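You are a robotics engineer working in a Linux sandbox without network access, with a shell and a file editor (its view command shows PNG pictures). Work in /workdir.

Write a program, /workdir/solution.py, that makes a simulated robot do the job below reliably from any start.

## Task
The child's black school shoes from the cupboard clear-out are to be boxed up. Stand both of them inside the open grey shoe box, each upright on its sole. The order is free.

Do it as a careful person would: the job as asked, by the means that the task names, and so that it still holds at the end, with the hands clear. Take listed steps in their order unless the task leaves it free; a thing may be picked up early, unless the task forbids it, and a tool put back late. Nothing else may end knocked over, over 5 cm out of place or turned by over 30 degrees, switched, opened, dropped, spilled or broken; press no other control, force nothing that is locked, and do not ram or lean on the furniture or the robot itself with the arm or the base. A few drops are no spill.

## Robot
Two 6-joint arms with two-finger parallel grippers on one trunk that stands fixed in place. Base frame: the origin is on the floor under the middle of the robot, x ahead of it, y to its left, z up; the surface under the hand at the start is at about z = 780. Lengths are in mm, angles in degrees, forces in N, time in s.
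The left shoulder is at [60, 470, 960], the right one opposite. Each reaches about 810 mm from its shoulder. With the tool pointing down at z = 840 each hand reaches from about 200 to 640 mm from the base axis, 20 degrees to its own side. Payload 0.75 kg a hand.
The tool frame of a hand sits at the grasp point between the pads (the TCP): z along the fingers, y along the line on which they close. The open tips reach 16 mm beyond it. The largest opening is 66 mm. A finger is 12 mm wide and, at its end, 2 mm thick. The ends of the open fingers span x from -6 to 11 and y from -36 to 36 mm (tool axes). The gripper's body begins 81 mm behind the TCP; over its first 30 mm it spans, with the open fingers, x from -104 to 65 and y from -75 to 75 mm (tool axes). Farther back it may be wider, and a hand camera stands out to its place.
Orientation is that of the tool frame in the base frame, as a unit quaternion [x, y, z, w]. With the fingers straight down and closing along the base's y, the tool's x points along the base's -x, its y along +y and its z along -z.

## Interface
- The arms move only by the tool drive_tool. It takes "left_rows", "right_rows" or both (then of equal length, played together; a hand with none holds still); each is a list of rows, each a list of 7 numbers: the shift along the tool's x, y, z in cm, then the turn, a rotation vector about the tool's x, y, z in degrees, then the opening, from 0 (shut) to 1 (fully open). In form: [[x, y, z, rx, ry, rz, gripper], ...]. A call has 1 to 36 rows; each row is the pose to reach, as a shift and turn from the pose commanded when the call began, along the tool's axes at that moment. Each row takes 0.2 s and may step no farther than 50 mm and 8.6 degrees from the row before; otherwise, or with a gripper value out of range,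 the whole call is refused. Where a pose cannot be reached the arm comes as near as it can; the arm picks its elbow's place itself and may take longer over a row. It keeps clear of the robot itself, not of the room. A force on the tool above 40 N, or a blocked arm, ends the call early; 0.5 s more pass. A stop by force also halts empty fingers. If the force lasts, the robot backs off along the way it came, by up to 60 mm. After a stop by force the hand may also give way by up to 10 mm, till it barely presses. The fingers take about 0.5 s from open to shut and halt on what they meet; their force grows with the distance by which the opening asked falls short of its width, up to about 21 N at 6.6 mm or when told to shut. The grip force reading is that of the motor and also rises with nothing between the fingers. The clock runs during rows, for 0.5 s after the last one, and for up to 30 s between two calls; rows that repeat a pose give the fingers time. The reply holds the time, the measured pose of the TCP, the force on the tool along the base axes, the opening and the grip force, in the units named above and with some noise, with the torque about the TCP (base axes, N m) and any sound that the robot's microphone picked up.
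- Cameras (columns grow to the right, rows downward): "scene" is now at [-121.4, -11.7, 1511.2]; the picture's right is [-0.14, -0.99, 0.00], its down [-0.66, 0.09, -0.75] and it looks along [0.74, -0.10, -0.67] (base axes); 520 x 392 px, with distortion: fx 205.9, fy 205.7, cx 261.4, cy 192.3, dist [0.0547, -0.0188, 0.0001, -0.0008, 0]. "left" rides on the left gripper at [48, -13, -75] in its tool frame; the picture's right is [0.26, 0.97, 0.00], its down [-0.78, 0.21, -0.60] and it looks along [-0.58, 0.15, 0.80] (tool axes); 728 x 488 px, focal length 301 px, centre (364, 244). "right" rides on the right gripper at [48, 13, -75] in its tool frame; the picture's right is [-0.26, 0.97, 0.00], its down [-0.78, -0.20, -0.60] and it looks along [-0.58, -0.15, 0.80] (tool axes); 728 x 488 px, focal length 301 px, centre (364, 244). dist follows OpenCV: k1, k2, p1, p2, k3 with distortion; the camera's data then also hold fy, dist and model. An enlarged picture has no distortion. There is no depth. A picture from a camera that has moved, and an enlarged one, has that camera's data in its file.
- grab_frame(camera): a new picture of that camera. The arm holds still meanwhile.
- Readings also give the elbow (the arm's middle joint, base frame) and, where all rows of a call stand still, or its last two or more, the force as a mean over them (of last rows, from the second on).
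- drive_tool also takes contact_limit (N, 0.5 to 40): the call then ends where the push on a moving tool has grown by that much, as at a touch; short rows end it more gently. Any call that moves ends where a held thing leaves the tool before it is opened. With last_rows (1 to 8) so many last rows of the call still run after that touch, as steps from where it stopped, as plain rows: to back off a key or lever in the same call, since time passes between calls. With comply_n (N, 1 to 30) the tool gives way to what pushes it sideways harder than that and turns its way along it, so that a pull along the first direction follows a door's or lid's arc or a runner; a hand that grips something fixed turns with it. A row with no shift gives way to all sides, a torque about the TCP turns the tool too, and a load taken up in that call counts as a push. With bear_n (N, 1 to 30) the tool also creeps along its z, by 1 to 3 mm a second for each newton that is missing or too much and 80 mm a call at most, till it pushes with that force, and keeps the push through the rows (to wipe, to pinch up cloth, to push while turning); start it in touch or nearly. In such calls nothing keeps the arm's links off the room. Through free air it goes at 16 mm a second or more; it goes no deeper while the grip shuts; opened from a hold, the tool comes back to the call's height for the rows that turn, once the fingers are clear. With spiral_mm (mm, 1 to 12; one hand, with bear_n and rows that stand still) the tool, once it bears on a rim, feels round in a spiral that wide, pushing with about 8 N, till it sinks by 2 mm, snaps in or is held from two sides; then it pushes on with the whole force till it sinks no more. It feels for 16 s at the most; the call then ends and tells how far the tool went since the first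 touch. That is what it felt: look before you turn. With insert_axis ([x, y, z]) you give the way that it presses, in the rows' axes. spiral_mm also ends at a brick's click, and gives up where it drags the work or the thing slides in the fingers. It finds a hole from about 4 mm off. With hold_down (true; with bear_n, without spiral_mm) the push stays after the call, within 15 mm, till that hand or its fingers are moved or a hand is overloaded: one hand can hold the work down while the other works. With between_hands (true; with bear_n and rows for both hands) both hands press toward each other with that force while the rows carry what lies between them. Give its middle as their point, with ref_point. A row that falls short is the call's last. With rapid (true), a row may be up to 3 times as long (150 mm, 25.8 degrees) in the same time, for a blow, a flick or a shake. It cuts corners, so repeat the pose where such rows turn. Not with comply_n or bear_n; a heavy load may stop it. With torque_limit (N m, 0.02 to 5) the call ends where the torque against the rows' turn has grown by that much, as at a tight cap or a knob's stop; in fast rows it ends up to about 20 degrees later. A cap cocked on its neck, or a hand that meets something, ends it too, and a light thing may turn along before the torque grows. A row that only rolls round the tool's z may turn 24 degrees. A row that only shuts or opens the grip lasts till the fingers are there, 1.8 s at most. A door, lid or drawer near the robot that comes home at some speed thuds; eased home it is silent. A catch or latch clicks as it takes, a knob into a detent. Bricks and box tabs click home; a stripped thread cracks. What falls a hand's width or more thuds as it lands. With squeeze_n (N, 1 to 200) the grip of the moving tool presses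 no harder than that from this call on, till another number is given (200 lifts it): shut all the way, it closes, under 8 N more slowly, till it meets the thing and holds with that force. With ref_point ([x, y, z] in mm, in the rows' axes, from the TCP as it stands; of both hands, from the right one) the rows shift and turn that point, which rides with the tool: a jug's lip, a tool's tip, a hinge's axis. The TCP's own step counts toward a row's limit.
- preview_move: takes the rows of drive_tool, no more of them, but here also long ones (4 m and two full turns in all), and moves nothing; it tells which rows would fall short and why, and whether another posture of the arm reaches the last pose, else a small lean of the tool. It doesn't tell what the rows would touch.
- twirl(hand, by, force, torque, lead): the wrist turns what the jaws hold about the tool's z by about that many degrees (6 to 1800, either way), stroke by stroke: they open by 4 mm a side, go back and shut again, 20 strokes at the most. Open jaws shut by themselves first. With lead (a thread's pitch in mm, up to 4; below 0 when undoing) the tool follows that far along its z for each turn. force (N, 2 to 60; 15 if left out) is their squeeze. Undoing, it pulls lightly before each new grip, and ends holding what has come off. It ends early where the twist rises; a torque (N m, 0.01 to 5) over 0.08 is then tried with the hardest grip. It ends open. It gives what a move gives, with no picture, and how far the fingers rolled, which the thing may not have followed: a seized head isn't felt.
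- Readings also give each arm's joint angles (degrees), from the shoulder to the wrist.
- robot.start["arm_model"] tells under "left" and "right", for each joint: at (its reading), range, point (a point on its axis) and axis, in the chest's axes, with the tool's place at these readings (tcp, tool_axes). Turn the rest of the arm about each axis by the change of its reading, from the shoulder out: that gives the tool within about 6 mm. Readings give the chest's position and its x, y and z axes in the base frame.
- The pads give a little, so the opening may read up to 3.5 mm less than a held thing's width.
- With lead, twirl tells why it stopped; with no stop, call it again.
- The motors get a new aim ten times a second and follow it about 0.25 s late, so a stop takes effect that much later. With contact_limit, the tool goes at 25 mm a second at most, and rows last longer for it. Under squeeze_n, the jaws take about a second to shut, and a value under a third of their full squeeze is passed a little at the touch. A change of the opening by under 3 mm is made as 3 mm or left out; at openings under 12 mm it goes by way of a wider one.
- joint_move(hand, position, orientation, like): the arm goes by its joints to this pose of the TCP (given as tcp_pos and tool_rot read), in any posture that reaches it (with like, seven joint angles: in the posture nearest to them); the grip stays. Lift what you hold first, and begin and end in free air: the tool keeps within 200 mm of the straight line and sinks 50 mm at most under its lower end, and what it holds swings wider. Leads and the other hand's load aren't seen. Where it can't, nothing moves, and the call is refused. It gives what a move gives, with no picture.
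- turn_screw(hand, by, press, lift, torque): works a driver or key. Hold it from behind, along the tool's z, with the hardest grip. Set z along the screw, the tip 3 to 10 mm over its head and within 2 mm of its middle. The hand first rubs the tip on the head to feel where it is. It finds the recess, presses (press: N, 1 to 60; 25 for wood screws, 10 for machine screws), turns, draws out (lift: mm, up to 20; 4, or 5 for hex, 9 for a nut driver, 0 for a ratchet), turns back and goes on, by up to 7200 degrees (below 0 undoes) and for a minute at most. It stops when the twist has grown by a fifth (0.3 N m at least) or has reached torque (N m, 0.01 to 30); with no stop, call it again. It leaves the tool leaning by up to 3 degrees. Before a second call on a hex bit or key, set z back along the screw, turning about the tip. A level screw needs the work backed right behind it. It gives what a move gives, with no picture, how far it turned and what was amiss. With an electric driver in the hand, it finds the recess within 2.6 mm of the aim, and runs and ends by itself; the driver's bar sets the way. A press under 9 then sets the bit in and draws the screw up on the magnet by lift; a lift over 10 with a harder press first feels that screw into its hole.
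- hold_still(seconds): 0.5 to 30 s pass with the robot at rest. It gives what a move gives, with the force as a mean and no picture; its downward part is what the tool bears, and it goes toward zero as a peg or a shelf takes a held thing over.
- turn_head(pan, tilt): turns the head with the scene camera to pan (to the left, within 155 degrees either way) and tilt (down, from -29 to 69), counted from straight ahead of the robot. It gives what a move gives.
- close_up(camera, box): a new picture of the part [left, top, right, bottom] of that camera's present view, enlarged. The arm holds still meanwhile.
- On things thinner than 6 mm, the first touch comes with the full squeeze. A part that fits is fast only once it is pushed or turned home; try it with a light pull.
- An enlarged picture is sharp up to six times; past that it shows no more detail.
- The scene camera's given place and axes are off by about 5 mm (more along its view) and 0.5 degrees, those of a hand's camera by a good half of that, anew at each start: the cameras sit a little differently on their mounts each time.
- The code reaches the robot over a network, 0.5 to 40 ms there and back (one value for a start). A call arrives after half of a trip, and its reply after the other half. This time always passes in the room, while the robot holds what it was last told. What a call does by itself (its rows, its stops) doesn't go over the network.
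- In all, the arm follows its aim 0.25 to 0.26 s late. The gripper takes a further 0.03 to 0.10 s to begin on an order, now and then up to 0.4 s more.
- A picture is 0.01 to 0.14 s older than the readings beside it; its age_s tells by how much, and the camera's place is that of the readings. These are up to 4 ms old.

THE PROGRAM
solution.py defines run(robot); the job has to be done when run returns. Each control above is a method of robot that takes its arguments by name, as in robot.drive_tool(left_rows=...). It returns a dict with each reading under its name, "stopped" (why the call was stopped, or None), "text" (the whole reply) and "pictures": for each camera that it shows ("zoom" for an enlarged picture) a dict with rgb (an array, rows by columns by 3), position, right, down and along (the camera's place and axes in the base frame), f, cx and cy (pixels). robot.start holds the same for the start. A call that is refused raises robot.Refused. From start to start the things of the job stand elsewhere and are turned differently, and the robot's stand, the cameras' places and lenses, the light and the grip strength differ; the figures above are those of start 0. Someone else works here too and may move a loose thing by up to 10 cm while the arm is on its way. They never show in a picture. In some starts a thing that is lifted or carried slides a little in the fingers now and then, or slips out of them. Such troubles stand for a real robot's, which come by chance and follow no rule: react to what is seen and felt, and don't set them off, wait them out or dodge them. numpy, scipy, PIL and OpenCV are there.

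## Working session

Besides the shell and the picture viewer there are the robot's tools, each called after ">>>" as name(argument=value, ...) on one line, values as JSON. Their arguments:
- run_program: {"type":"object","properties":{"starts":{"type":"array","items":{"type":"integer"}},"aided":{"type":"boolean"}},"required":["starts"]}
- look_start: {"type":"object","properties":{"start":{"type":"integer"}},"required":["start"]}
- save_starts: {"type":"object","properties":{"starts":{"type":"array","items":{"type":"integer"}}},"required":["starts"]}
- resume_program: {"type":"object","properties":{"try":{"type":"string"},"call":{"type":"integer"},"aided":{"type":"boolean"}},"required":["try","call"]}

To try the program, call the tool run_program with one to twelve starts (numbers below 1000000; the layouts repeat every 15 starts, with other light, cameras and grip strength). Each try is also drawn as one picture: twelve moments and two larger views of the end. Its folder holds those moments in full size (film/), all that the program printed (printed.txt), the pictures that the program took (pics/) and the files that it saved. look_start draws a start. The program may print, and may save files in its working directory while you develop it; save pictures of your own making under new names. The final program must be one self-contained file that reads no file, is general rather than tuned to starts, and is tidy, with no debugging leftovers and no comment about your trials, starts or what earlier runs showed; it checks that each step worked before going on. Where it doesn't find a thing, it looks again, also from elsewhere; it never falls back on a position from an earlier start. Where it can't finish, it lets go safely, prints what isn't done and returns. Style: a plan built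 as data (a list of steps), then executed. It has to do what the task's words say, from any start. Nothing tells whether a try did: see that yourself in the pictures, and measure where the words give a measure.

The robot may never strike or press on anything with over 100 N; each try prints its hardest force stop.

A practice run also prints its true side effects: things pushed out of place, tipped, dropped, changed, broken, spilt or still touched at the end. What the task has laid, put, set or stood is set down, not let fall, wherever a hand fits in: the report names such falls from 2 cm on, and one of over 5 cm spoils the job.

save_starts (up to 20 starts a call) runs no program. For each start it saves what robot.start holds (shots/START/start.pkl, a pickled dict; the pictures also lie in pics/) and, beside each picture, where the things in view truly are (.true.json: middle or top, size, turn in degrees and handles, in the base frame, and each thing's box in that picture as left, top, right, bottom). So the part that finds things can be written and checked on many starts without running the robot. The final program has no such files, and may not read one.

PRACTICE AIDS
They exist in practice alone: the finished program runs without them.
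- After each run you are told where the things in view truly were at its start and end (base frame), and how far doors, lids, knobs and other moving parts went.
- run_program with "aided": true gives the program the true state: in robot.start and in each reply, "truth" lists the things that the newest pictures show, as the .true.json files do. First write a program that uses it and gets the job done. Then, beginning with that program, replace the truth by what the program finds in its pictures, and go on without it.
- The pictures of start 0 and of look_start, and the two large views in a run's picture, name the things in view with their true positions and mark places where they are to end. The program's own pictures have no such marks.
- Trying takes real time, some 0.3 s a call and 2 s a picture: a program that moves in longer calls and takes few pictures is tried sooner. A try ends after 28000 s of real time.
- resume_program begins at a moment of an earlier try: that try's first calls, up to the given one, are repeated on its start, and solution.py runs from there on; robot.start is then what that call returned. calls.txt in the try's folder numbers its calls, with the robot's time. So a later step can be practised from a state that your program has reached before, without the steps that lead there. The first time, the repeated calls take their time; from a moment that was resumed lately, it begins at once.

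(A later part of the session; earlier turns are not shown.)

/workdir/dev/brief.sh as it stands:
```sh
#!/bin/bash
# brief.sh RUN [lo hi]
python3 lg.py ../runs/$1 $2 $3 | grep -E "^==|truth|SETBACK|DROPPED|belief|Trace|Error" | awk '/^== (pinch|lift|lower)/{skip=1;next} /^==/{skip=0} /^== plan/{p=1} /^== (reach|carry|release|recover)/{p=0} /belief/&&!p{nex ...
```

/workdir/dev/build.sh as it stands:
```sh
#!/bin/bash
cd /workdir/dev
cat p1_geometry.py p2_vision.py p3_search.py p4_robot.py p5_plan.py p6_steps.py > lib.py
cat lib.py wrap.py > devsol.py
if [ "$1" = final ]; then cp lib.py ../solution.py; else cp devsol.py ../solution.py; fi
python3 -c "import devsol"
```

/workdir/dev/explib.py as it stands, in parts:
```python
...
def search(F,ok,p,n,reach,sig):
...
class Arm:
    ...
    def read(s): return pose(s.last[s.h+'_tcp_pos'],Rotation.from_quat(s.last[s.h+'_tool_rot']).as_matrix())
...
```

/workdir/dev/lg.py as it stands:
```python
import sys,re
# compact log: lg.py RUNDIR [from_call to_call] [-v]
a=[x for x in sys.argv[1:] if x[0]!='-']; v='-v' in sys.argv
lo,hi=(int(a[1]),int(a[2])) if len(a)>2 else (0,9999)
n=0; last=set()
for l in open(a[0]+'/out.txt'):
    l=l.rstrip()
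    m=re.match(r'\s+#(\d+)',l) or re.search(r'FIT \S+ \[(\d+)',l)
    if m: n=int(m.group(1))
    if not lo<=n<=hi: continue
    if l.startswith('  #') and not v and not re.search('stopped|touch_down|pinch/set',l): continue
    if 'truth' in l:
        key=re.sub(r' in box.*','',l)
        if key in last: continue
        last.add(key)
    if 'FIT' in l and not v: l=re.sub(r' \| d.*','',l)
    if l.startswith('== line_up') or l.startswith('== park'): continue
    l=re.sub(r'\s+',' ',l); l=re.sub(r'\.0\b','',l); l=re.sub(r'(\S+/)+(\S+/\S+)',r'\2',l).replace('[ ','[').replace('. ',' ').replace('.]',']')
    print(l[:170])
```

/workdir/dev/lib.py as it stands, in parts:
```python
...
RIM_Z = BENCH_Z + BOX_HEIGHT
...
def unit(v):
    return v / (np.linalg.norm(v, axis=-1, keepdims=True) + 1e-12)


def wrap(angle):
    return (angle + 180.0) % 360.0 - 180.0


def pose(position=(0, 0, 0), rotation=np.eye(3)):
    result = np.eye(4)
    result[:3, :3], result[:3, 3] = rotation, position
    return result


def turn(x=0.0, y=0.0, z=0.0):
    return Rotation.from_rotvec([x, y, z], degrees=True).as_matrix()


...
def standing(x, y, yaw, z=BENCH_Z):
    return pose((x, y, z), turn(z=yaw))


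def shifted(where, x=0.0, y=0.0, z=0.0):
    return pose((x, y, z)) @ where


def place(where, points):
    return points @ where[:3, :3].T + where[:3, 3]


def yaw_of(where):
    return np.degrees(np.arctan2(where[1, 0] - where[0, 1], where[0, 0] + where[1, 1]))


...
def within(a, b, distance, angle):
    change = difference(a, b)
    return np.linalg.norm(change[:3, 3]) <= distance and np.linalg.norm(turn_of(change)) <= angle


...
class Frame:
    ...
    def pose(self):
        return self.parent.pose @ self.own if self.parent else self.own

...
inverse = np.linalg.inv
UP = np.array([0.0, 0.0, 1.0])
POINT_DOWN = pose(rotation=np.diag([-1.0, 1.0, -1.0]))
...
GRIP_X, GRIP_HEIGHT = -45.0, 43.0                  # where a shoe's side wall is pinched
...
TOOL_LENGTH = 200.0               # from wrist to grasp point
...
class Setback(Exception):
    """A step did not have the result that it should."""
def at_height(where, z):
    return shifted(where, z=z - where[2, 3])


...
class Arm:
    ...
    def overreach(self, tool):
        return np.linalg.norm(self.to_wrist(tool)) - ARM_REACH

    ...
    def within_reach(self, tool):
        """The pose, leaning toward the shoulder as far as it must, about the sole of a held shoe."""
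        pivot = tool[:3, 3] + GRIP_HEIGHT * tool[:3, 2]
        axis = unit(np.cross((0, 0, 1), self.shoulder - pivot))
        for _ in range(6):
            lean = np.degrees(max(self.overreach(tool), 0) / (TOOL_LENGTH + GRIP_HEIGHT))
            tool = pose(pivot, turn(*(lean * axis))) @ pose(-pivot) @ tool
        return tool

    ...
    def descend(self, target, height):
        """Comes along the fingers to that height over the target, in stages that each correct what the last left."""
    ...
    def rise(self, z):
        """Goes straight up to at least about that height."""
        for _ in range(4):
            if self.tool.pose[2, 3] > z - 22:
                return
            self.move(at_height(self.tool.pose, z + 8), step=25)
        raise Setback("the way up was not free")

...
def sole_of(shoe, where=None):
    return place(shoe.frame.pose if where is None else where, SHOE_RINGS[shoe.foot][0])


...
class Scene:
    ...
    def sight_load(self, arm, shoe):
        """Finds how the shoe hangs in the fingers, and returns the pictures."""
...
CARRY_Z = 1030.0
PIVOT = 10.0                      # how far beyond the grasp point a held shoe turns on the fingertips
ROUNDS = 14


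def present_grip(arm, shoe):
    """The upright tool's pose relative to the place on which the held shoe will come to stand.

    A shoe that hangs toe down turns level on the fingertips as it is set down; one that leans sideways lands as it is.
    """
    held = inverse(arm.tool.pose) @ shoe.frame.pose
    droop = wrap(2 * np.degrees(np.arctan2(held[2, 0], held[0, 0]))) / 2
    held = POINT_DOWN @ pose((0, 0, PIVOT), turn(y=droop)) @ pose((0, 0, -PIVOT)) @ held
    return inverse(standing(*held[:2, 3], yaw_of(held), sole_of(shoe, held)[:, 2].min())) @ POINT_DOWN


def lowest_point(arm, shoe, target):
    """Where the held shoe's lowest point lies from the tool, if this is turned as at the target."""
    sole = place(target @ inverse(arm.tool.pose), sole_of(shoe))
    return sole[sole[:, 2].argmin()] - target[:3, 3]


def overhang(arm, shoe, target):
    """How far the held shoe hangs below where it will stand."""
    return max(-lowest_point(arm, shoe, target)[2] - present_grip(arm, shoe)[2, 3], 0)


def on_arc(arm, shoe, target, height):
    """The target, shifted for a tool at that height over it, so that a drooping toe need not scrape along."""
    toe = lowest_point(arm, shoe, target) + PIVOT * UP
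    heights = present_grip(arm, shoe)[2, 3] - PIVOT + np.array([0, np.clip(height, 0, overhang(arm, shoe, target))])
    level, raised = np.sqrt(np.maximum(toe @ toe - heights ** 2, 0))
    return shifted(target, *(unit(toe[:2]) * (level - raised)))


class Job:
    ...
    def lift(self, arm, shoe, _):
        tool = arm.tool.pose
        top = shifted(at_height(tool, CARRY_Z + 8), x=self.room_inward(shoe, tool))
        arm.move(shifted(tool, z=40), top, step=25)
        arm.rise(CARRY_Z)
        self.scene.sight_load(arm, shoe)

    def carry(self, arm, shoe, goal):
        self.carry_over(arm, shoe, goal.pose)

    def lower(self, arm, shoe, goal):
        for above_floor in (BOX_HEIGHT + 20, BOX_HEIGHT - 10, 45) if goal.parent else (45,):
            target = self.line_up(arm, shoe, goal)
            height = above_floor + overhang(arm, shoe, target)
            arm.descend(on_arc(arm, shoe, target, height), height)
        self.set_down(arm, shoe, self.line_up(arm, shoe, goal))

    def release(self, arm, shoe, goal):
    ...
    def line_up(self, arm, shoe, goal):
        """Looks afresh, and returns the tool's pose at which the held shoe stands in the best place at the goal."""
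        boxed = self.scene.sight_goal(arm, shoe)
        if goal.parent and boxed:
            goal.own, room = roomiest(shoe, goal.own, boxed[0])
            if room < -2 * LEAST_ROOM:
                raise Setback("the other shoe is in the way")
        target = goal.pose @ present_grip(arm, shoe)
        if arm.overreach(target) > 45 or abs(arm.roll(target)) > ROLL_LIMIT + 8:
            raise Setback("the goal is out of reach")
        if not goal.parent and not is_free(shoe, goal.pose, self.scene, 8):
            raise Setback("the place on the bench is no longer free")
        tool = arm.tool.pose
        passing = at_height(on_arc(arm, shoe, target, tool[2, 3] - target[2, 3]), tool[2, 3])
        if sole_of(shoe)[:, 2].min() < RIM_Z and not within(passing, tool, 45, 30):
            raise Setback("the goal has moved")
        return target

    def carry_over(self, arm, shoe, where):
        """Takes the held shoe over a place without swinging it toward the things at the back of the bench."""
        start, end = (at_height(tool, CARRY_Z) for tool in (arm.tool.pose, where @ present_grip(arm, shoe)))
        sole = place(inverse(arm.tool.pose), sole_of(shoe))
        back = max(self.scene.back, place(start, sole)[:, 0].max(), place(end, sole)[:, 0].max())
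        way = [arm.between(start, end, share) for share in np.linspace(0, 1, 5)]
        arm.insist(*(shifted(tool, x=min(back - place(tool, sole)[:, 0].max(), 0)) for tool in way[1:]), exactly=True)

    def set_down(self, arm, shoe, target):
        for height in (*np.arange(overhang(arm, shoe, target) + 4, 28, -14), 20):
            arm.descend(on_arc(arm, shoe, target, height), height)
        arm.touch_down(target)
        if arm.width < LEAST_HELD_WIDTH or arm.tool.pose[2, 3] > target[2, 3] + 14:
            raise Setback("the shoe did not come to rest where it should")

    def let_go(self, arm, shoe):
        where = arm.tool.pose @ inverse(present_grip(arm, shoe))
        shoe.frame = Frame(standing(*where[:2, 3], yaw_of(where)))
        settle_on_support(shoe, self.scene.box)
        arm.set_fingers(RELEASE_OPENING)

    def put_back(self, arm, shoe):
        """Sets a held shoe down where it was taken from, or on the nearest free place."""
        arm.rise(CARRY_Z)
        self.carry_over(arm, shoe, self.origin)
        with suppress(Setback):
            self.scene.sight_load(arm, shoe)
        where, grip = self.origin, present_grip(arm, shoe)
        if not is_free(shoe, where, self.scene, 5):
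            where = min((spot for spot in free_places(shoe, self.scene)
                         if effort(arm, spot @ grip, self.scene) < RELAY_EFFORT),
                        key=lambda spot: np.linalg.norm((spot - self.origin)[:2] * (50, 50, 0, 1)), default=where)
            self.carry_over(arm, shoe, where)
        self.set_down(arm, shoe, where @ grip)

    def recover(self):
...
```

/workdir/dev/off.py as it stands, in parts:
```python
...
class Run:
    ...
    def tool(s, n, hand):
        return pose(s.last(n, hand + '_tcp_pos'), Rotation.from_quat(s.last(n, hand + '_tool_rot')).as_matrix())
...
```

```bash
cd /workdir/dev && ./brief.sh 023_start27; python3 lg.py ../runs/023_start27 64 100 -v | cut -c1-215
```

```text
== plan
 belief 1 [333.3 285.6 780 ] yaw -15.2 tilt 0 in box [-374.6 -41.2 0 ] yaw 72.4 tilt 0
 belief -1 [274.6 -411.5 780 ] yaw -84.7 tilt 0 in box [319.4 -129.1 -0 ] yaw 2.9 tilt 0
 truth [336, 286, 815] -15 0 [780, 850]
 truth [280, -410, 815] -84 0 [780, 850]
== reach left 1 [-45 -26.5 43 ] yaw 177 tilt 0
!!!! SETBACK the shoe is not where it should be
 truth [341, 234, 815] -16 0 [780, 850] in box [322.4 38.2] -109 box [396, -86], 93)
== recover
== plan
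 belief -1 [274.4 -411.6 780 ] yaw -84.8 tilt 0 in box [319.5 -129.3 -0 ] yaw 2.8 tilt 0
 belief 1 [338.1 233.8 780 ] yaw -16.2 tilt 0 in box [-322.6 -38.4 0 ] yaw 71.4 tilt 0
== reach left 1 [-45 -26.5 43 ] yaw 177 tilt 0
== carry left 1 [-41.2 -27.2 4 ] yaw -16.3 tilt 0
 truth [357, -43, 1036] -103 6 [995, 1076] in box [45 36.7] 164 box [396, -86], 93)
== release left 1 [-41.2 -27.2 4 ] yaw -16.3 tilt 0
 truth [366, -52, 819] -104 0 [784, 854] in box [38.6 29 ] 163 box [397, -89], 93)
== reach right -1 [-45 -23.5 43 ] yaw 2 tilt 0
== carry right -1 [39.5 40.8 4 ] yaw -7.7 tilt 0
 truth [440, -99, 971] -92 40 [873, 1069] in box [-13.2 -42.4] 175 box [397, -88], 93)
!!!! SETBACK the goal has moved
!!!! SETBACK the goal has moved
== recover
 truth [351, -114, 819] -109 0 [784, 854]
 truth [436, -188, 821] -86 95 [764, 878]
== plan
 belief 1 [348.9 -113.4 784 ] yaw -109.4 tilt 0 in box [-38.6 -29 4 ] yaw -16.5 tilt 0
 belief -1 [399.9 -190.5 827.8] yaw -92.1 tilt 97.8 in box [35.7 25.8 47.8] yaw 0.8 tilt 97.8
 #64 t=72.6 move/drive left 3 [347.5 7.8 892.8] F [0.3, 1.2, 2.4] w 2.9 32.9
 #65 t=73.8 move/drive left 3 [346.9 8.8 875.1] F [-3.1, 4.2, 1.3] w 2.9 32.8
 FIT sight_load/sight_box [67] Box 0.87 [0.87] [390.5 -87.1 780 ] yaw -87.7 tilt 0 | d [0.3 -0.1 -0 0 0 -0.1] 0.1s
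 FIT sight_goal/sight_load [66, 67] Shoe 1 0.77 [0.73, 0.82] [360.6 -48.3 832 ] yaw -104.1 tilt 2 | d [-0.9 -0.1 -0.9 0.2 0 -0.2] [-1.1 -0.1 -0.2 0.1 1 -0.5] 1.2s
 FIT line_up/sight_goal [66, 67] Box 0.85 [0.23, 0.87, 0.72, 0.79] [390.5 -87.1 780 ] yaw -87.7 tilt 0 | d [1.2 0.3 -1.3 -0.1 0.6 -0.3] [1.3 0.1 -1.8 -0.6 0.4 -0.4] [-0 0
 belief 1 [361.2 -48.7 830.6] yaw -104.5 tilt 1.4 in box [-39.5 -27.8 50.6] yaw -16.8 tilt 1.4
 truth [364, -48, 866] -104 2 [827, 904] in box [39.6 30 ] 163 ([396, -86], 93)
 truth [280, -410, 815] -84 0 [780, 850] in box [-317.5 132.8] -177 ([396, -86], 93)
 #68 t=76.6 move/drive left 3 [347.6 10.4 858.3] F [3.5, -4.1, 4.2] w 2.9 33
 #69 t=77.5 move/drive left 2 [344.6 8.9 848.1] F [2.5, -3.1, 4.3] w 2.9 32.8
 #70 t=80 move/drive left 8 [345.5 7.1 827.6] F [-5.3, 8.5, -0.3] w 2.9 32.8 8 stopped in row 8 (left hand): the force on the tool changed by as much as w
 #71 t=80.8 move/drive left 1 [346 6.4 827.9] F [-0.4, 0.7, 2.9] w 2.9 32.4
 belief 1 [363.1 -50.1 784.8] yaw -104.3 tilt 3.9 in box [-38.1 -25.9 4.8] yaw -16.5 tilt 3.9
 truth [363, -51, 822] -104 4 [784, 859] in box [38.7 31 ] 163 ([396, -88], 93)
== release left 1 [-41.2 -27.2 4 ] yaw -16.3 tilt 0
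 #72 t=82.1 set_fingers/drive left 3 [347 4.7 828.4] F [6, -9.3, 6.5] w 17.9 0
 #73 t=83.7 move/drive left 5 [346.8 7.4 933.9] F [0, 2.4, -8.9] w 17.9 0.2
 FIT release/sight_box [75] Box 0.86 [0.86] [391.3 -90 780 ] yaw -87.7 tilt 0 | d [0.8 -2.9 -0 0 0 -0 ] 0.0s
 FIT release [74, 75] Box 0.86 [0.91, 0.86] [391.3 -90 780 ] yaw -87.7 tilt 0 | d [1 -2.9 1.8 -0.9 -1 0.8] [0 0 -0 0 0 -0] 0.1s
 FIT release [74, 75] Shoe 1 0.86 [0.87, 0.85] [360.2 -52.7 784.4] yaw -104.1 tilt 0.9 | d [-3.4 1.1 0.4 0.3 0.9 0.2] [-0.8 0.1 -3.6 0.5 -0.5 0.7] 0.1s
 belief 1 [360.2 -52.7 784 ] yaw -104.1 tilt 0 in box [-38.5 -29.6 4 ] yaw -16.3 tilt 0
 truth [366, -52, 819] -104 0 [784, 854] in box [38.6 29 ] 163 ([397, -89], 93)
 #76 t=85.2 move/drive left 3 [346.3 8 1000.8] F [-0.5, 2.4, -8.8] w 17.9 0
 #77 t=88.6 move/drive left 14 [236.3 487.9 1067.5] F [3, -1.6, -4.5] w 17.9 0.1
== reach right -1 [-45 -23.5 43 ] yaw 2 tilt 0
 #78 t=91.7 move/drive right 13 [249.8 -369.5 948.6] F [1, 0.9, 6.2] w 33 0.1
 FIT reach/sight_shoe [79] Shoe -1 0.99 [0.99] [275.2 -411.4 780 ] yaw -86.2 tilt 0 | d [-1.8 -0.3 -0.2 -1.3 -1.9 1.2] [0.8 0.1 0 0 0 -1.4] 0.0s
 #80 t=93 move/drive right 3 [249.7 -367.6 929.8] F [-1.1, 0.8, 4.5] w 33 0.1
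 #81 t=94.1 move/drive right 3 [252.6 -366.8 912.4] F [0.9, 1.3, 6.4] w 33 0.1
 #82 t=95.3 move/drive right 3 [249.8 -368.4 894.1] F [0.6, -0.5, 8.5] w 33 0
 #83 t=96.4 move/drive right 3 [252.2 -367.2 876.3] F [1.3, 1, 7.3] w 33 0.1
 #84 t=97.2 move/drive right 1 [250.2 -368 872.6] F [1.1, 1.9, 6.3] w 33 0.1
 FIT reach/sight_shoe [85] Shoe -1 0.94 [0.94] [275.4 -411.3 780 ] yaw -86.6 tilt 0 | d [-0.4 -0.2 -1 0.3 0.1 0.3] [0.2 0.1 0 -0 0 -0.3] 0.1s
 belief -1 [275.4 -411.3 780 ] yaw -86.6 tilt 0 in box [316.5 -128.5 0 ] yaw 1.2 tilt 0
== pinch right -1 [-45 -23.5 43 ] yaw 2 tilt 0
 #86 t=98.5 move/drive right 3 [251.8 -366.6 854.8] F [2.1, -0.1, 8] w 33 0.1
 #87 t=99.6 move/drive right 3 [251.7 -367.4 836.7] F [1, 2.1, 7.2] w 33 0.1
 #88 t=100.5 move/drive right 2 [251.6 -367.7 824.5] F [1.7, 2.5, 7.6] w 33 0
 #89 t=101.9 set_fingers/drive right 3 [250.6 -367.7 824 ] F [1.4, 1.8, 10.8] w 3.5 32.8
 FIT pinch [90] Shoe -1 0.82 [0.82] [276.6 -411.1 780.7] yaw -86.4 tilt 0.5 | d [1.2 0.3 0.7 -0.5 0.1 0.1] 0.1s
 belief -1 [276.6 -411.1 780.7] yaw -86.4 tilt 0.5 in box [316.3 -127.3 0.7] yaw 1.3 tilt 0.5
 truth [283, -409, 815] -82 0 [780, 850] in box [-313.6 130.6] -175 ([397, -89], 93)
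== lift right -1
 #91 t=104.6 move/drive right 10 [328.3 -369.6 1038.3] F [-10.6, -3.5, -8.5] w 4.2 32.7
 FIT sight_load/sight_box [93] Box 0.7 [0.7] [392.1 -89.6 780 ] yaw -87.7 tilt 0 | d [0.7 0.3 -0 -0 0 0.1] 0.1s
 FIT lift/sight_load [92, 93] Shoe -1 0.87 [0.85, 0.88] [355.7 -347.6 941.5] yaw -85.6 tilt 55.8 | d [-1.2 10.5 -37.9 56 -3 0.9] [-0.4 8.3 -8.3 0.8 -0.7 1.3] 0.5s
 belief -1 [355.7 -347.6 941.5] yaw -85.6 tilt 55.8 in box [256.3 -46.7 161.5] yaw 2.1 tilt 55.8
 truth [358, -373, 963] -80 56 [855, 1071] in box [-281.6 53.8] -173 ([397, -89], 93)
== carry right -1 [39.5 40.8 4 ] yaw -7.7 tilt 0
 #94 t=107.6 move/drive right 8 [413.7 -78.7 1039.2] F [-19, -20.7, -13.8] w 4.2 32.5
 belief -1 [448.8 -58.5 945 ] yaw -96.9 tilt 60.1 in box [-28.8 57.9 165 ] yaw -9.2 tilt 60.1
 truth [440, -99, 971] -92 40 [873, 1069] in box [-13.2 -42.4] 175 ([397, -88], 93)
== lower right -1 [39.5 40.8 4 ] yaw -7.7 tilt 0
 FIT sight_load/sight_box [96] Box 0.83 [0.83] [391.9 -89.1 780 ] yaw -87.6 tilt 0 | d [-0.2 0.5 0 -0 0 0.1] 0.1s
 FIT sight_goal/sight_load [95, 96] Shoe -1 0.81 [0.81, 0.81] [447.1 -80.4 941 ] yaw -97.1 tilt 39.6 | d [3.3 -1.2 -2.4 -19.8 4.9 -0.8] [3.3 -4.2 -0.7 1.7 -1.6 -0.3] 0.6s
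 FIT line_up/sight_goal [95, 96] Box 0.8 [0.51, 0.85, 0.82, 0.78, 0.74, 0.84] [392.1 -89.1 780 ] yaw -87.6 tilt 0 | d [-6 -0.8 8.7 -1.8 2 -0.9] [-5.1 -0.3 4.7 0.7 -0.3 0.
!!!! SETBACK the goal has moved
 belief -1 [442.4 -79.5 945.8] yaw -96.2 tilt 40.4 in box [-7.5 50.7 165.8] yaw -8.6 tilt 40.4
 truth [440, -98, 972] -92 40 [874, 1069] in box [-12.2 -42.4] 175 ([397, -88], 93)
!!!! SETBACK the goal has moved
 belief -1 [442.4 -79.5 945.8] yaw -96.2 tilt 40.4 in box [-7.5 50.7 165.8] yaw -8.6 tilt 40.4
== recover
 #97 t=113.7 move/drive right 12 [273.1 -323.8 1031.2] F [-0.8, -0.6, 0.8] w 0 25.8 stopped in row 11 (right hand): the held thing left the tool; the commanded
 #98 t=114.8 set_fingers/drive right 3 [273.1 -323.8 1031.2] F [-1, -0.4, 0.8] w 17.9 0.1
 #99 t=117.7 move/drive right 12 [203.4 -620.6 1077.7] F [-5.2, 6.8, -7] w 17.9 0.1
 truth [351, -114, 819] -109 0 [784, 854] in box [0 0] 0 []
 truth [436, -188, 821] -86 95 [764, 878] in box [0 0] 0 []
== plan
```

View /workdir/runs/023_start27/film.png

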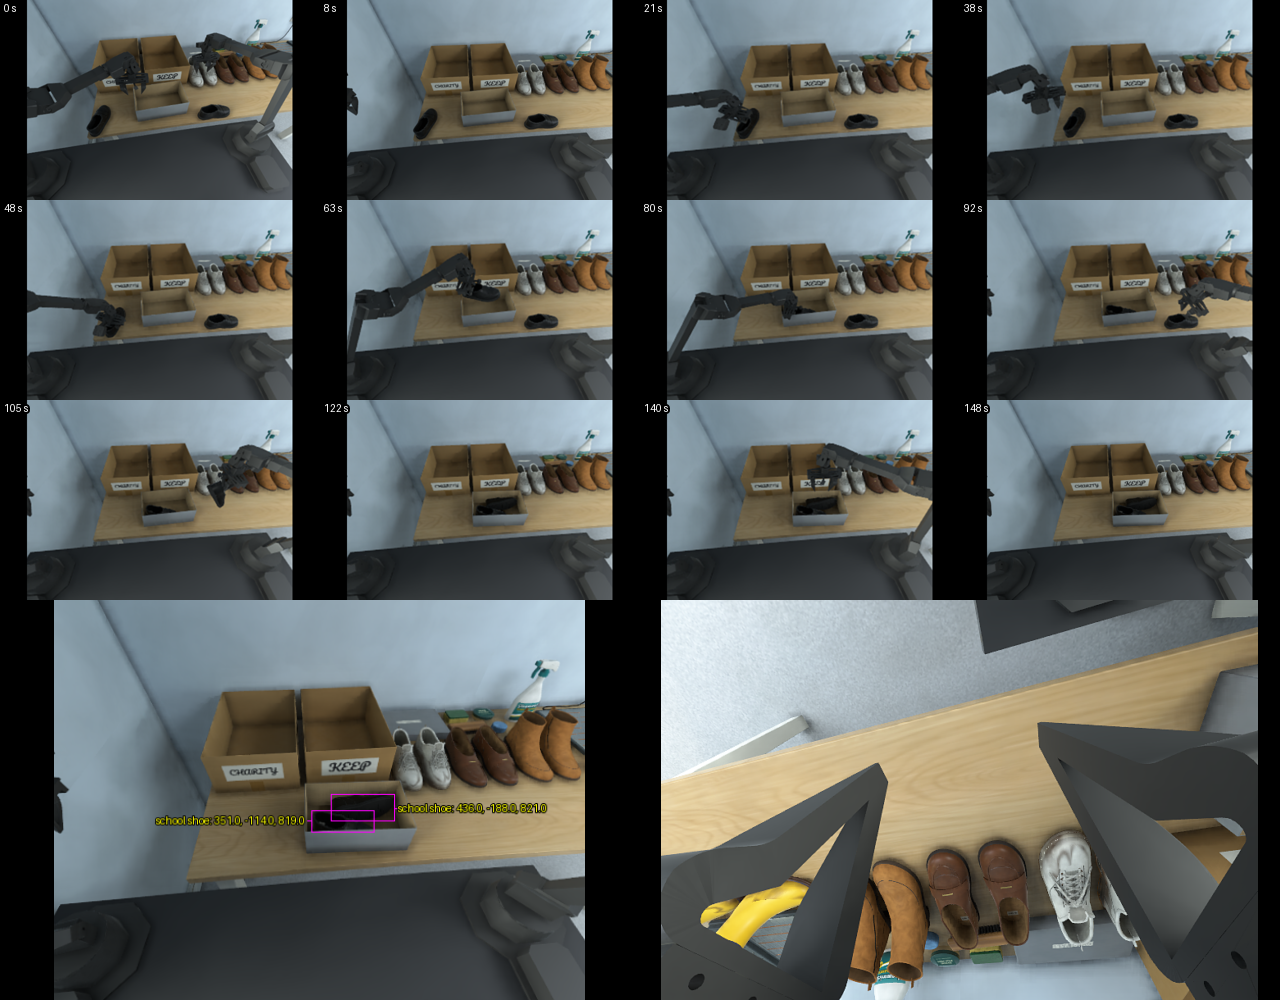

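```bash
cd /workdir/dev && cat > droops.py <<'E'
import re,glob,sys
for f in sorted(glob.glob('../runs/01[2-9]*/out.txt')+glob.glob('../runs/0[2-9]*/out.txt')):
    if len(sys.argv)>1 and f.split('/')[2]<sys.argv[1]: continue
    L=open(f).read().split('\n'); seqs=[]; cur=None
    for l in L:
        if l.startswith('== lift'): cur=[]; seqs.append(cur)
        elif l.startswith(('== release','== plan')): cur=None
        elif cur is not None:
            if 'FIT' in l and 'sight_load [' in l: cur.append(round(float(re.search(r'tilt ([\d.]+)',l).group(1))))
            if 'left the tool' in l: cur.append('OUT')
    if any(x=='OUT' or x>11 for s in seqs for x in s): print(f.split('/')[2],seqs)
E
python3 droops.py; for s in 9 38; do echo start $s; ./brief.sh 023_start$s; done
```

```text
012_start3 [[2, 2], [34, 35]]
012_start9 [[4, 3], ['OUT']]
014_start22 [[2, 4, 2], [12, 3, 0, 1, 0], [3, 4, 3, 3, 3]]
014_start23 [[6, 20, 8, 6, 9], [2, 7, 0, 0, 0]]
014_start24 [[2, 18, 12, 9, 6], [2, 8, 1, 2, 2]]
014_start25 [[3, 7, 4, 5, 13], ['OUT'], ['OUT'], [5, 11, 4, 4, 5]]
014_start27 [['OUT'], [6, 9, 11, 12, 9], [37, 42, 42, 38, 38]]
014_start28 [[3, 18, 11, 9, 6], [1, 6, 1, 2, 2]]
014_start30 [[3, 13, 7, 5, 5], [1, 4, 1, 2, 2]]
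014_start31 [[8, 18, 12, 10, 8], [3, 15, 8, 5, 1]]
015_start14 [[3, 5, 11, 12, 17], [3, 6, 2, 1, 42]]
016_start45 [[5, 21, 13, 11, 8], [3], [2, 3, 0, 2, 4]]
016_start46 [[2, 14, 5, 3, 1], [4]]
016_start48 [[8], [2, 1, 1], [8, 20, 17, 10, 21], [3, 2, 0, 0, 8]]
016_start50 [['OUT'], [3, 4, 0, 0, 0]]
016_start51 [[3, 16, 12, 14, 14], ['OUT'], [28]]
016_start55 [[2], [3, 12, 3, 1, 3], [3, 5, 2, 2, 2]]
018_start50 [[3, 5, 0, 0, 0], ['OUT'], ['OUT'], [2, 1, 0, 0, 0], ['OUT']]
020_start51 [[42, 18, 13, 11, 11]]
023_start14 [[27, 28, 30, 21, 30], [3, 6, 2, 2, 2]]
023_start27 [[1, 6, 2, 3, 2], [56, 40, 'OUT']]
023_start3 [[3, 11, 7, 6, 7], [22, 24, 23, 23, 33]]
023_start33 [[1, 16, 6, 5, 0], [5, 16, 10, 7, 2]]
023_start34 [[1, 6, 4, 3, 3], [24, 30, 30, 29, 31]]
023_start37 [[0, 1, 3], ['OUT'], [4, 5, 5], [17, 2, 1, 1, 3], ['OUT'], ['OUT'], [3, 5, 8, 9, 9]]
023_start38 [['OUT'], [1, 14, 12, 10, 11], [7, 12, 18, 18, 28]]
023_start50 [[5, 6, 5, 6, 4], [8, 11, 12, 11, 11]]
023_start9 [[27, 32, 30, 28, 28], [23, 28, 28, 28, 23]]
start 9
== plan
 belief 1 [344 310.1 780 ] yaw -21.4 tilt 0 in box [266.7 136 -0 ] yaw -95.9 tilt 0
 belief -1 [358 -389.2 780 ] yaw 151.2 tilt 0 in box [-403.4 -64.2 0 ] yaw 76.7 tilt 0
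 truth [345, 307, 815] -21 0 [780, 850]
 truth [360, -391, 815] 151 0 [780, 850]
== reach left 1 [-45 -26.5 43 ] yaw -3 tilt 0
== carry left 1 [39.8 44.6 4 ] yaw -6.8 tilt 0
 truth [376, 57, 987] 62 32 [900, 1074] in box [-33.5 -41.1] 167 box [407, 14], -105)
== release left 1 [39.8 44.6 4 ] yaw -6.8 tilt 0
 truth [373, 65, 819] 68 0 [784, 854] in box [-36.5 -54.2] 174 box [415, 15], -106)
== reach right -1 [-45 26.5 43 ] yaw -177 tilt 0
!!!! SETBACK the shoe is not where it should be
 truth [353, -299, 815] 153 0 [780, 850]
== recover
== plan
 belief 1 [374.5 66.2 784 ] yaw 68 tilt 0 in box [37.6 53 4 ] yaw -6.2 tilt 0
 belief -1 [353.9 -298.9 780 ] yaw 153.3 tilt 0 in box [-319.3 -26.6 0 ] yaw 79.1 tilt 0
== reach right -1 [-45 26.5 43 ] yaw -177 tilt 0
== carry right -1 [-36.8 -39.4 4 ] yaw 4.2 tilt 0
 truth [436, -47, 1004] 78 29 [920, 1087] in box [53.8 37.3] -176 box [415, 15], -106)
== release right -1 [-36.8 -40.4 4 ] yaw 5.7 tilt 0
 truth [453, -29, 819] 79 0 [784, 854] in box [47.3 39.7] -178 box [425, 26], -103)
== plan
 belief 1 [381.4 77.3 784 ] yaw 70.9 tilt 0 in box [37.4 53.5 4 ] yaw -6.4 tilt 0
 belief -1 [454.3 -26.3 784 ] yaw 78.9 tilt 0 in box [-47.6 -40.5 4 ] yaw 1.7 tilt 0
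start 38
== plan
 belief 1 [484.2 323.6 780 ] yaw -80.9 tilt 0 in box [88.8 251.7 -0 ] yaw -89.2 tilt 0
 belief -1 [464.1 -403.7 780 ] yaw -111.1 tilt 0 in box [-36.3 -465 -0 ] yaw -119.4 tilt 0
 truth [488, 313, 815] -81 0 [780, 850]
 truth [464, -417, 815] -111 0 [780, 850]
== reach right -1 [-45 26.5 43 ] yaw -177 tilt 0
 truth [468, -320, 815] -104 0 [780, 850] in box [20.1 372.8] 68 box [436, 52], -172)
!!!! SETBACK the way down was not free
== recover
 truth [461, -318, 815] -109 0 [780, 850]
== plan
 belief 1 [484.3 323.7 780 ] yaw -80.9 tilt 0 in box [88.8 251.7 0 ] yaw -89.3 tilt 0
 belief -1 [460.9 -305.8 780 ] yaw -108.9 tilt 0 in box [-25.3 -367.8 -0 ] yaw -117.2 tilt 0
== reach right -1 [-45 26.5 43 ] yaw -177 tilt 0
!!!! SETBACK the shoe slipped out of the fingers
== recover
== plan
 belief 1 [484.5 323.6 780 ] yaw -80.9 tilt 0 in box [88.9 251.7 -0 ] yaw -89.2 tilt 0
 belief -1 [453.4 -294 780 ] yaw -111.6 tilt 0 in box [-31.2 -354.9 -0 ] yaw -119.9 tilt 0
== reach right -1 [-45 -23.5 43 ] yaw -178 tilt 0
== carry right -1 [-41.2 27.2 4 ] yaw 16.3 tilt 0
 truth [375, 56, 1053] 24 14 [997, 1108] in box [59.8 -12.5] -164 box [436, 52], -172)
== release right -1 [-41.2 27.2 4 ] yaw 16.3 tilt 0
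 truth [395, 72, 819] 24 0 [784, 854] in box [39.9 -24.8] -164 box [438, 53], -172)
== reach left 1 [-45 23.5 43 ] yaw -2 tilt 0
== carry left 1 [39.5 -40.8 4 ] yaw 7.7 tilt 0
 truth [479, 32, 1042] 14 13 [993, 1092] in box [-37.7 26.5] -174 box [438, 53], -172)
== release left 1 [39.5 -41.8 4 ] yaw 7.7 tilt 0
 truth [498, 30, 819] 19 0 [784, 854] in box [-46.8 36.8] -170 box [446, 59], -171)
== plan
 belief 1 [497.6 40.8 784 ] yaw 19.9 tilt 0 in box [47 -35.7 4 ] yaw 10.3 tilt 0
 belief -1 [401.1 86 784 ] yaw 25.9 tilt 0 in box [-40.7 24.8 4 ] yaw 16.4 tilt 0
```

```bash
cd /workdir/dev && python3 lg.py ../runs/023_start9 22 52 | cut -c1-170 | grep -v "FIT sight_load/sight_box"; echo; python3 lg.py ../runs/023_start9 88 116 | cut -c1-170 | grep -v "FIT sight_load/sight_box"
```

```text
 #22 t=21 set_fingers/drive left 3 [295.3 297.8 821.8] F [2.6, -2, 8.2] w 3.1 33.4
 FIT pinch [23] Shoe 1 0.86 [0.86] [344.9 312.7 780 ] yaw -22.1 tilt 0.2
 belief 1 [344.9 312.7 780 ] yaw -22.1 tilt 0.2 in box [269.5 135.9 0 ] yaw -96.6 tilt 0.2
 truth [346, 313, 815] -19 0 [780, 850] in box [-273 -136.3] 86 ([407, 14], -105)
 truth [360, -391, 815] 151 0 [780, 850] in box [403.4 59.4] -104 ([407, 14], -105)
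== lift left 1
 FIT lift/sight_load [25, 26] Shoe 1 0.89 [0.86, 0.91] [400.5 328.3 968.5] yaw -20.8 tilt 27.4
 belief 1 [400.5 328.3 968.5] yaw -20.8 tilt 27.4 in box [299.2 87.1 188.5] yaw -95.3 tilt 27.4
 truth [414, 317, 1000] -19 27 [918, 1081] in box [-294.5 -71.7] 86 ([407, 14], -105)
== carry left 1 [39.8 44.6 4 ] yaw -6.8 tilt 0
 belief 1 [367.5 45.4 958.3] yaw 64.2 tilt 31.9 in box [17.8 43.3 178.3] yaw -10.3 tilt 31.9
 truth [376, 57, 987] 62 32 [900, 1074] in box [-33.5 -41.1] 167 ([407, 14], -105)
== lower left 1 [39.8 44.6 4 ] yaw -6.8 tilt 0
 FIT sight_goal/sight_load [28, 29] Shoe 1 0.84 [0.73, 0.91] [369.2 43.2 957.6] yaw 63.5 tilt 32.3
 FIT line_up/sight_goal [28, 29] Box 0.95 [0.99, 0.95, 0.73, 0.9] [404 16.6 780 ] yaw 74.5 tilt 0
 belief 1 [369.7 43.3 957 ] yaw 63.5 tilt 32.3 in box [16.5 40.2 177 ] yaw -11 tilt 32.3
 FIT sight_goal/sight_load [31, 32] Shoe 1 0.84 [0.69, 0.9] [368.7 64.7 953.5] yaw 64.9 tilt 29.8
 FIT line_up/sight_goal [31, 32] Box 0.95 [0.99, 0.94, 0.67, 0.9] [403.9 16.5 780 ] yaw 74.5 tilt 0
 belief 1 [368.7 64.7 953.6] yaw 64.8 tilt 29.8 in box [37 46.8 173.6] yaw -9.7 tilt 29.8
 truth [376, 77, 985] 65 29 [904, 1066] in box [-52.8 -46.2] 170 ([407, 14], -105)
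 FIT sight_goal/sight_load [35, 36] Shoe 1 0.84 [0.71, 0.9] [366.5 73.6 927.6] yaw 65.3 tilt 28.1
 FIT line_up/sight_goal [35, 36] Box 0.95 [0.96, 0.95, 0.73, 0.9] [403.8 16.6 780 ] yaw 74.5 tilt 0
 belief 1 [366.5 73.5 927.8] yaw 65.3 tilt 28.1 in box [44.9 51.2 147.8] yaw -9.3 tilt 28.1
 truth [376, 84, 959] 66 28 [878, 1040] in box [-59.6 -48.1] 171 ([407, 14], -105)
 FIT sight_goal/sight_load [41, 42] Shoe 1 0.82 [0.75, 0.87] [364.9 75.2 864.9] yaw 66.4 tilt 27.8
 FIT line_up/sight_goal [41, 42] Box 0.94 [0.53, 0.94, 0.75, 0.87] [404.2 16.6 780 ] yaw 74.4 tilt 0
 belief 1 [365.3 74.4 865.5] yaw 65.8 tilt 27.8 in box [45.2 53 85.5] yaw -8.6 tilt 27.8
 truth [376, 84, 897] 69 27 [815, 978] in box [-59.6 -48.1] 174 ([407, 14], -105)
 #48 t=45.1 move/drive left 9 [386.9 8.5 839.8] F [10, -13.9, 2.2] w 3.4 32.9 8 stopped in row 9 (left hand): the force on the tool changed by as much as w
 #49 t=45.9 move/drive left 1 [386.5 8.6 840 ] F [-4, 9.3, -1.3] w 3.4 32.8
 belief 1 [361.1 44.5 771.9] yaw 66.2 tilt 27.5 in box [15.3 49.1 -8.1] yaw -8.2 tilt 27.5
 truth [375, 64, 822] 69 6 [782, 863] in box [-36.1 -52 ] 175 ([415, 15], -106)
== release left 1 [39.8 44.6 4 ] yaw -6.8 tilt 0
 FIT release [52, 53] Box 0.9 [0.86, 0.91] [412.2 17.3 780 ] yaw 74.1 tilt 0
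 FIT release [52, 53] Shoe 1 0.86 [0.82, 0.93] [373.1 67.6 782.6] yaw 68.3 tilt 1.5
 belief 1 [373.1 67.6 784 ] yaw 68.3 tilt 0 in box [37.7 51.4 4 ] yaw -5.8 tilt 0
 truth [373, 65, 819] 68 0 [784, 854] in box [-36.5 -54.2] 174 ([415, 15], -106)

 belief -1 [443.6 -51.7 977.5] yaw 77.8 tilt 20.5 in box [-57.4 -45.4 197.5] yaw 3.6 tilt 20.5
 truth [373, 65, 819] 68 0 [784, 854] in box [-36.5 -54.2] 174 ([415, 15], -106)
 truth [436, -47, 1004] 78 29 [920, 1087] in box [53.8 37.3] -176 ([415, 15], -106)
== lower right -1 [-36.8 -39.4 4 ] yaw 4.2 tilt 0
 FIT sight_goal/sight_load [90, 91] Shoe -1 0.91 [0.81, 0.96] [443 -61.7 969.7] yaw 80.5 tilt 28.2
 FIT line_up/sight_goal [90, 91] Box 0.81 [0.61, 0.87, 0.79, 0.94, 0.68, 0.93] [415.6 15.7 780 ] yaw 74.2 tilt 0
 belief -1 [439.7 -61.8 972.9] yaw 80.3 tilt 28.5 in box [-68 -44.2 192.9] yaw 6.1 tilt 28.5
 FIT sight_goal/sight_load [93, 94] Shoe -1 0.91 [0.82, 0.96] [465.1 -26.7 970.1] yaw 77.9 tilt 27.6
 FIT line_up/sight_goal [93, 94] Box 0.79 [0.59, 0.86, 0.81, 0.91, 0.77, 0.93] [415.6 15.7 780 ] yaw 74.2 tilt 0
 belief -1 [460.3 -27.3 974.9] yaw 77.8 tilt 28.1 in box [-29.2 -54.8 194.9] yaw 3.6 tilt 28.1
 truth [456, -13, 1004] 74 28 [921, 1086] in box [15.6 47.1] 180 ([415, 15], -106)
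 FIT sight_goal/sight_load [97, 98] Shoe -1 0.89 [0.85, 0.92] [469.9 -23.2 940.8] yaw 78.1 tilt 28.2
 FIT line_up/sight_goal [97, 98] Box 0.81 [0.58, 0.87, 0.83, 0.89, 0.71, 0.93] [415.6 15.7 780 ] yaw 74.2 tilt 0
 belief -1 [466.7 -23.6 944.1] yaw 78.2 tilt 28.5 in box [-23.9 -59.9 164.1] yaw 3.9 tilt 28.5
 truth [464, -9, 972] 75 28 [889, 1056] in box [9.6 53.7] -179 ([415, 15], -106)
 FIT sight_goal/sight_load [103, 104] Shoe -1 0.88 [0.81, 0.92] [466 -12.7 882 ] yaw 79.5 tilt 23.1
 FIT line_up/sight_goal [103, 104] Box 0.83 [0.54, 0.87, 0.8, 0.91, 0.79, 0.92] [422.7 19.3 780 ] yaw 76.5 tilt 0
 belief -1 [465 -12.8 883.1] yaw 79.4 tilt 23.1 in box [-21.3 -48.6 103.1] yaw 2.9 tilt 23.1
 truth [378, 67, 819] 70 0 [784, 854] in box [-37.8 -53.9] 173 ([422, 18], -103)
 truth [460, -1, 916] 78 23 [840, 992] in box [10 41.3] -179 ([422, 18], -103)
 #110 t=105.4 move/drive right 7 [416.7 -74.6 841.2] F [14.7, 16, 3] w 3.7 33 8
 #111 t=106.1 move/drive right 1 [416.7 -74.4 841.3] F [0, -1.8, 2] w 3.7 33.3
 belief -1 [454.9 -51.8 771.9] yaw 82.8 tilt 26.1 in box [-61.5 -47.9 -8.1] yaw 6.3 tilt 26.1
 truth [380, 75, 819] 71 0 [784, 854] in box [-37.6 -54.9] 174 ([425, 26], -103)
 truth [452, -28, 822] 81 5 [782, 862] in box [46.5 38.5] -176 ([425, 26], -103)
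== release right -1 [-36.8 -40.4 4 ] yaw 5.7 tilt 0
 FIT release/sight_box [115] Box 0.85 [0.85] [425.1 27.4 780 ] yaw 77.4 tilt 0
 FIT release [114, 115] Box 0.83 [0.7, 0.85] [425.1 27.4 780 ] yaw 77.4 tilt 0
 FIT release [114, 115] Shoe -1 0.79 [0.71, 0.84] [454.4 -27.8 783.1] yaw 79.1 tilt 0.7
 belief -1 [454.4 -27.8 784 ] yaw 79.1 tilt 0 in box [-47.4 -40.6 4 ] yaw 1.7 tilt 0
 truth [453, -29, 819] 79 0 [784, 854] in box [47.3 39.7] -178 ([425, 26], -103)
```

```bash
cd /workdir/dev && python3 - <<'E'
def sub(f,a,b):
    s=open(f).read(); assert s.count(a)==1,(f,a,s.count(a)); open(f,'w').write(s.replace(a,b))
sub('p4_robot.py','''        """The pose, leaning toward the shoulder as far as it must, about the sole of a held shoe."""
        pivot = tool[:3, 3] + GRIP_HEIGHT * tool[:3, 2]
''','''        """The pose, leaning toward the shoulder as far as it must, about a held shoe's sole or the rim's level."""
        depth = max(tool[2, 3] - RIM_Z, GRIP_HEIGHT)
        pivot = tool[:3, 3] + depth * tool[:3, 2]
''')
sub('p4_robot.py','''(TOOL_LENGTH + GRIP_HEIGHT))''','''(TOOL_LENGTH + depth))''')
sub('p6_steps.py','''def present_grip(arm, shoe):
    """The upright tool's pose relative to the place on which the held shoe will come to stand.

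    A shoe that hangs toe down turns level on the fingertips as it is set down; one that leans sideways lands as it is.
    """
    held = inverse(arm.tool.pose) @ shoe.frame.pose
    droop = wrap(2 * np.degrees(np.arctan2(held[2, 0], held[0, 0]))) / 2
    held = POINT_DOWN @ pose((0, 0, PIVOT), turn(y=droop)) @ pose((0, 0, -PIVOT)) @ held
    return inverse(standing(*held[:2, 3], yaw_of(held), sole_of(shoe, held)[:, 2].min())) @ POINT_DOWN


def lowest_point(arm, shoe, target):
    """Where the held shoe's lowest point lies from the tool, if this is turned as at the target."""
    sole = place(target @ inverse(arm.tool.pose), sole_of(shoe))
    return sole[sole[:, 2].argmin()] - target[:3, 3]


def overhang(arm, shoe, target):
    """How far the held shoe hangs below where it will stand."""
    return max(-lowest_point(arm, shoe, target)[2] - present_grip(arm, shoe)[2, 3], 0)


def on_arc(arm, shoe, target, height):
    """The target, shifted for a tool at that height over it, so that a drooping toe need not scrape along."""
    toe = lowest_point(arm, shoe, target) + PIVOT * UP
    heights = present_grip(arm, shoe)[2, 3] - PIVOT + np.array([0, np.clip(height, 0, overhang(arm, shoe, target))])
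    level, raised = np.sqrt(np.maximum(toe @ toe - heights ** 2, 0))
    return shifted(target, *(unit(toe[:2]) * (level - raised)))
''','''class Load:
    """How a shoe hangs in the fingers, and the way to set it down.

    A shoe that hangs toe down turns level on the fingertips as it is set down; one that leans sideways lands as it is.
    """

    def __init__(self, arm, shoe):
        held = inverse(arm.tool.pose) @ shoe.frame.pose
        self.sole = sole_of(shoe, held)                         # in the tool's axes
        self.lowest = self.sole[self.sole[:, 2].argmax()]
        self.droop = wrap(2 * np.degrees(np.arctan2(held[2, 0], held[0, 0]))) / 2
        level = POINT_DOWN @ pose((0, 0, PIVOT), turn(y=self.droop)) @ pose((0, 0, -PIVOT)) @ held
        self.grip = inverse(standing(*level[:2, 3], yaw_of(level), sole_of(shoe, level)[:, 2].min())) @ POINT_DOWN
        self.overhang = max(self.lowest[2] - self.grip[2, 3], 0)      # how much lower it hangs than it will stand

    def on_arc(self, target, height):
        """The target, shifted for a tool at that height over it, so that a drooping toe need not scrape along."""
        x, _, z = self.lowest
        depths = self.grip[2, 3] + np.array([0, np.clip(height, 0, self.overhang)])
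        level, raised = np.sqrt(np.maximum(x ** 2 + (z - PIVOT) ** 2 - (depths - PIVOT) ** 2, 0))
        return target @ pose((np.sign(x) * (level - raised), 0, 0))
''')
sub('p6_steps.py','''ROUNDS = 14
''','''GREATEST_DROOP = 34.0             # a shoe that hangs more steeply is put back and taken anew
ROUNDS = 18
''')
sub('p6_steps.py','''        self.scene.sight_load(arm, shoe)

    def carry(''','''        self.scene.sight_load(arm, shoe)
        if abs(Load(arm, shoe).droop) > GREATEST_DROOP:
            raise Setback("the shoe has slid too far in the fingers")

    def carry(''')
sub('p6_steps.py','''            target = self.line_up(arm, shoe, goal)
            height = above_floor + overhang(arm, shoe, target)
            arm.descend(on_arc(arm, shoe, target, height), height)
        self.set_down(arm, shoe, self.line_up(arm, shoe, goal))
''','''            load = self.line_up(arm, shoe, goal)
            height = above_floor + load.overhang
            arm.descend(load.on_arc(goal.pose @ load.grip, height), height)
        self.set_down(arm, self.line_up(arm, shoe, goal), goal.pose)
''')
sub('p6_steps.py','''        """Looks afresh, and returns the tool's pose at which the held shoe stands in the best place at the goal."""
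''','''        """Looks afresh, moves the goal to the best place there, checks it, and returns how the shoe hangs."""
''')
sub('p6_steps.py','''        target = goal.pose @ present_grip(arm, shoe)
        if arm.overreach(target)''','''        load = Load(arm, shoe)
        target = goal.pose @ load.grip
        if arm.overreach(target)''')
sub('p6_steps.py','''        passing = at_height(on_arc(arm, shoe, target, tool[2, 3] - target[2, 3]), tool[2, 3])
        if sole_of(shoe)[:, 2].min() < RIM_Z and not within(passing, tool, 45, 30):
            raise Setback("the goal has moved")
        return target
''','''        passing = arm.within_reach(at_height(load.on_arc(target, tool[2, 3] - target[2, 3]), tool[2, 3]))
        if sole_of(shoe)[:, 2].min() < RIM_Z and not within(passing, tool, 45, 30):
            raise Setback("the goal has moved")
        return load
''')
sub('p6_steps.py','''        start, end = (at_height(tool, CARRY_Z) for tool in (arm.tool.pose, where @ present_grip(arm, shoe)))
        sole = place(inverse(arm.tool.pose), sole_of(shoe))
''','''        load = Load(arm, shoe)
        sole, z = load.sole, max(CARRY_Z, RIM_Z + 40 + load.lowest[2])
        arm.rise(z)
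        start, end = (at_height(tool, z) for tool in (arm.tool.pose, where @ load.grip))
''')
sub('p6_steps.py','''    def set_down(self, arm, shoe, target):
        for height in (*np.arange(overhang(arm, shoe, target) + 4, 28, -14), 20):
            arm.descend(on_arc(arm, shoe, target, height), height)
''','''    def set_down(self, arm, load, where):
        target = where @ load.grip
        for height in (*np.arange(load.overhang + 4, 28, -14), 20):
            arm.descend(load.on_arc(target, height), height)
''')
sub('p6_steps.py','''inverse(present_grip(arm, shoe))''','''inverse(Load(arm, shoe).grip)''')
sub('p6_steps.py','''        arm.rise(CARRY_Z)
        self.carry_over(arm, shoe, self.origin)
''','''        self.carry_over(arm, shoe, self.origin)
''')
sub('p6_steps.py','''        where, grip = self.origin, present_grip(arm, shoe)
''','''        where, load = self.origin, Load(arm, shoe)
''')
sub('p6_steps.py','''spot @ grip, self.scene)''','''spot @ load.grip, self.scene)''')
sub('p6_steps.py','''        self.set_down(arm, shoe, where @ grip)
''','''        self.set_down(arm, load, where)
''')
E
./build.sh && grep -n "present_grip\|lowest_point\|overhang(" lib.py; sed -n 92,96p ../runs/023_start27/calls.txt
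```

```text
92 104.6 s grab_frame
93 104.7 s close_up
94 107.6 s drive_tool
95 107.7 s grab_frame
96 107.7 s close_up
```

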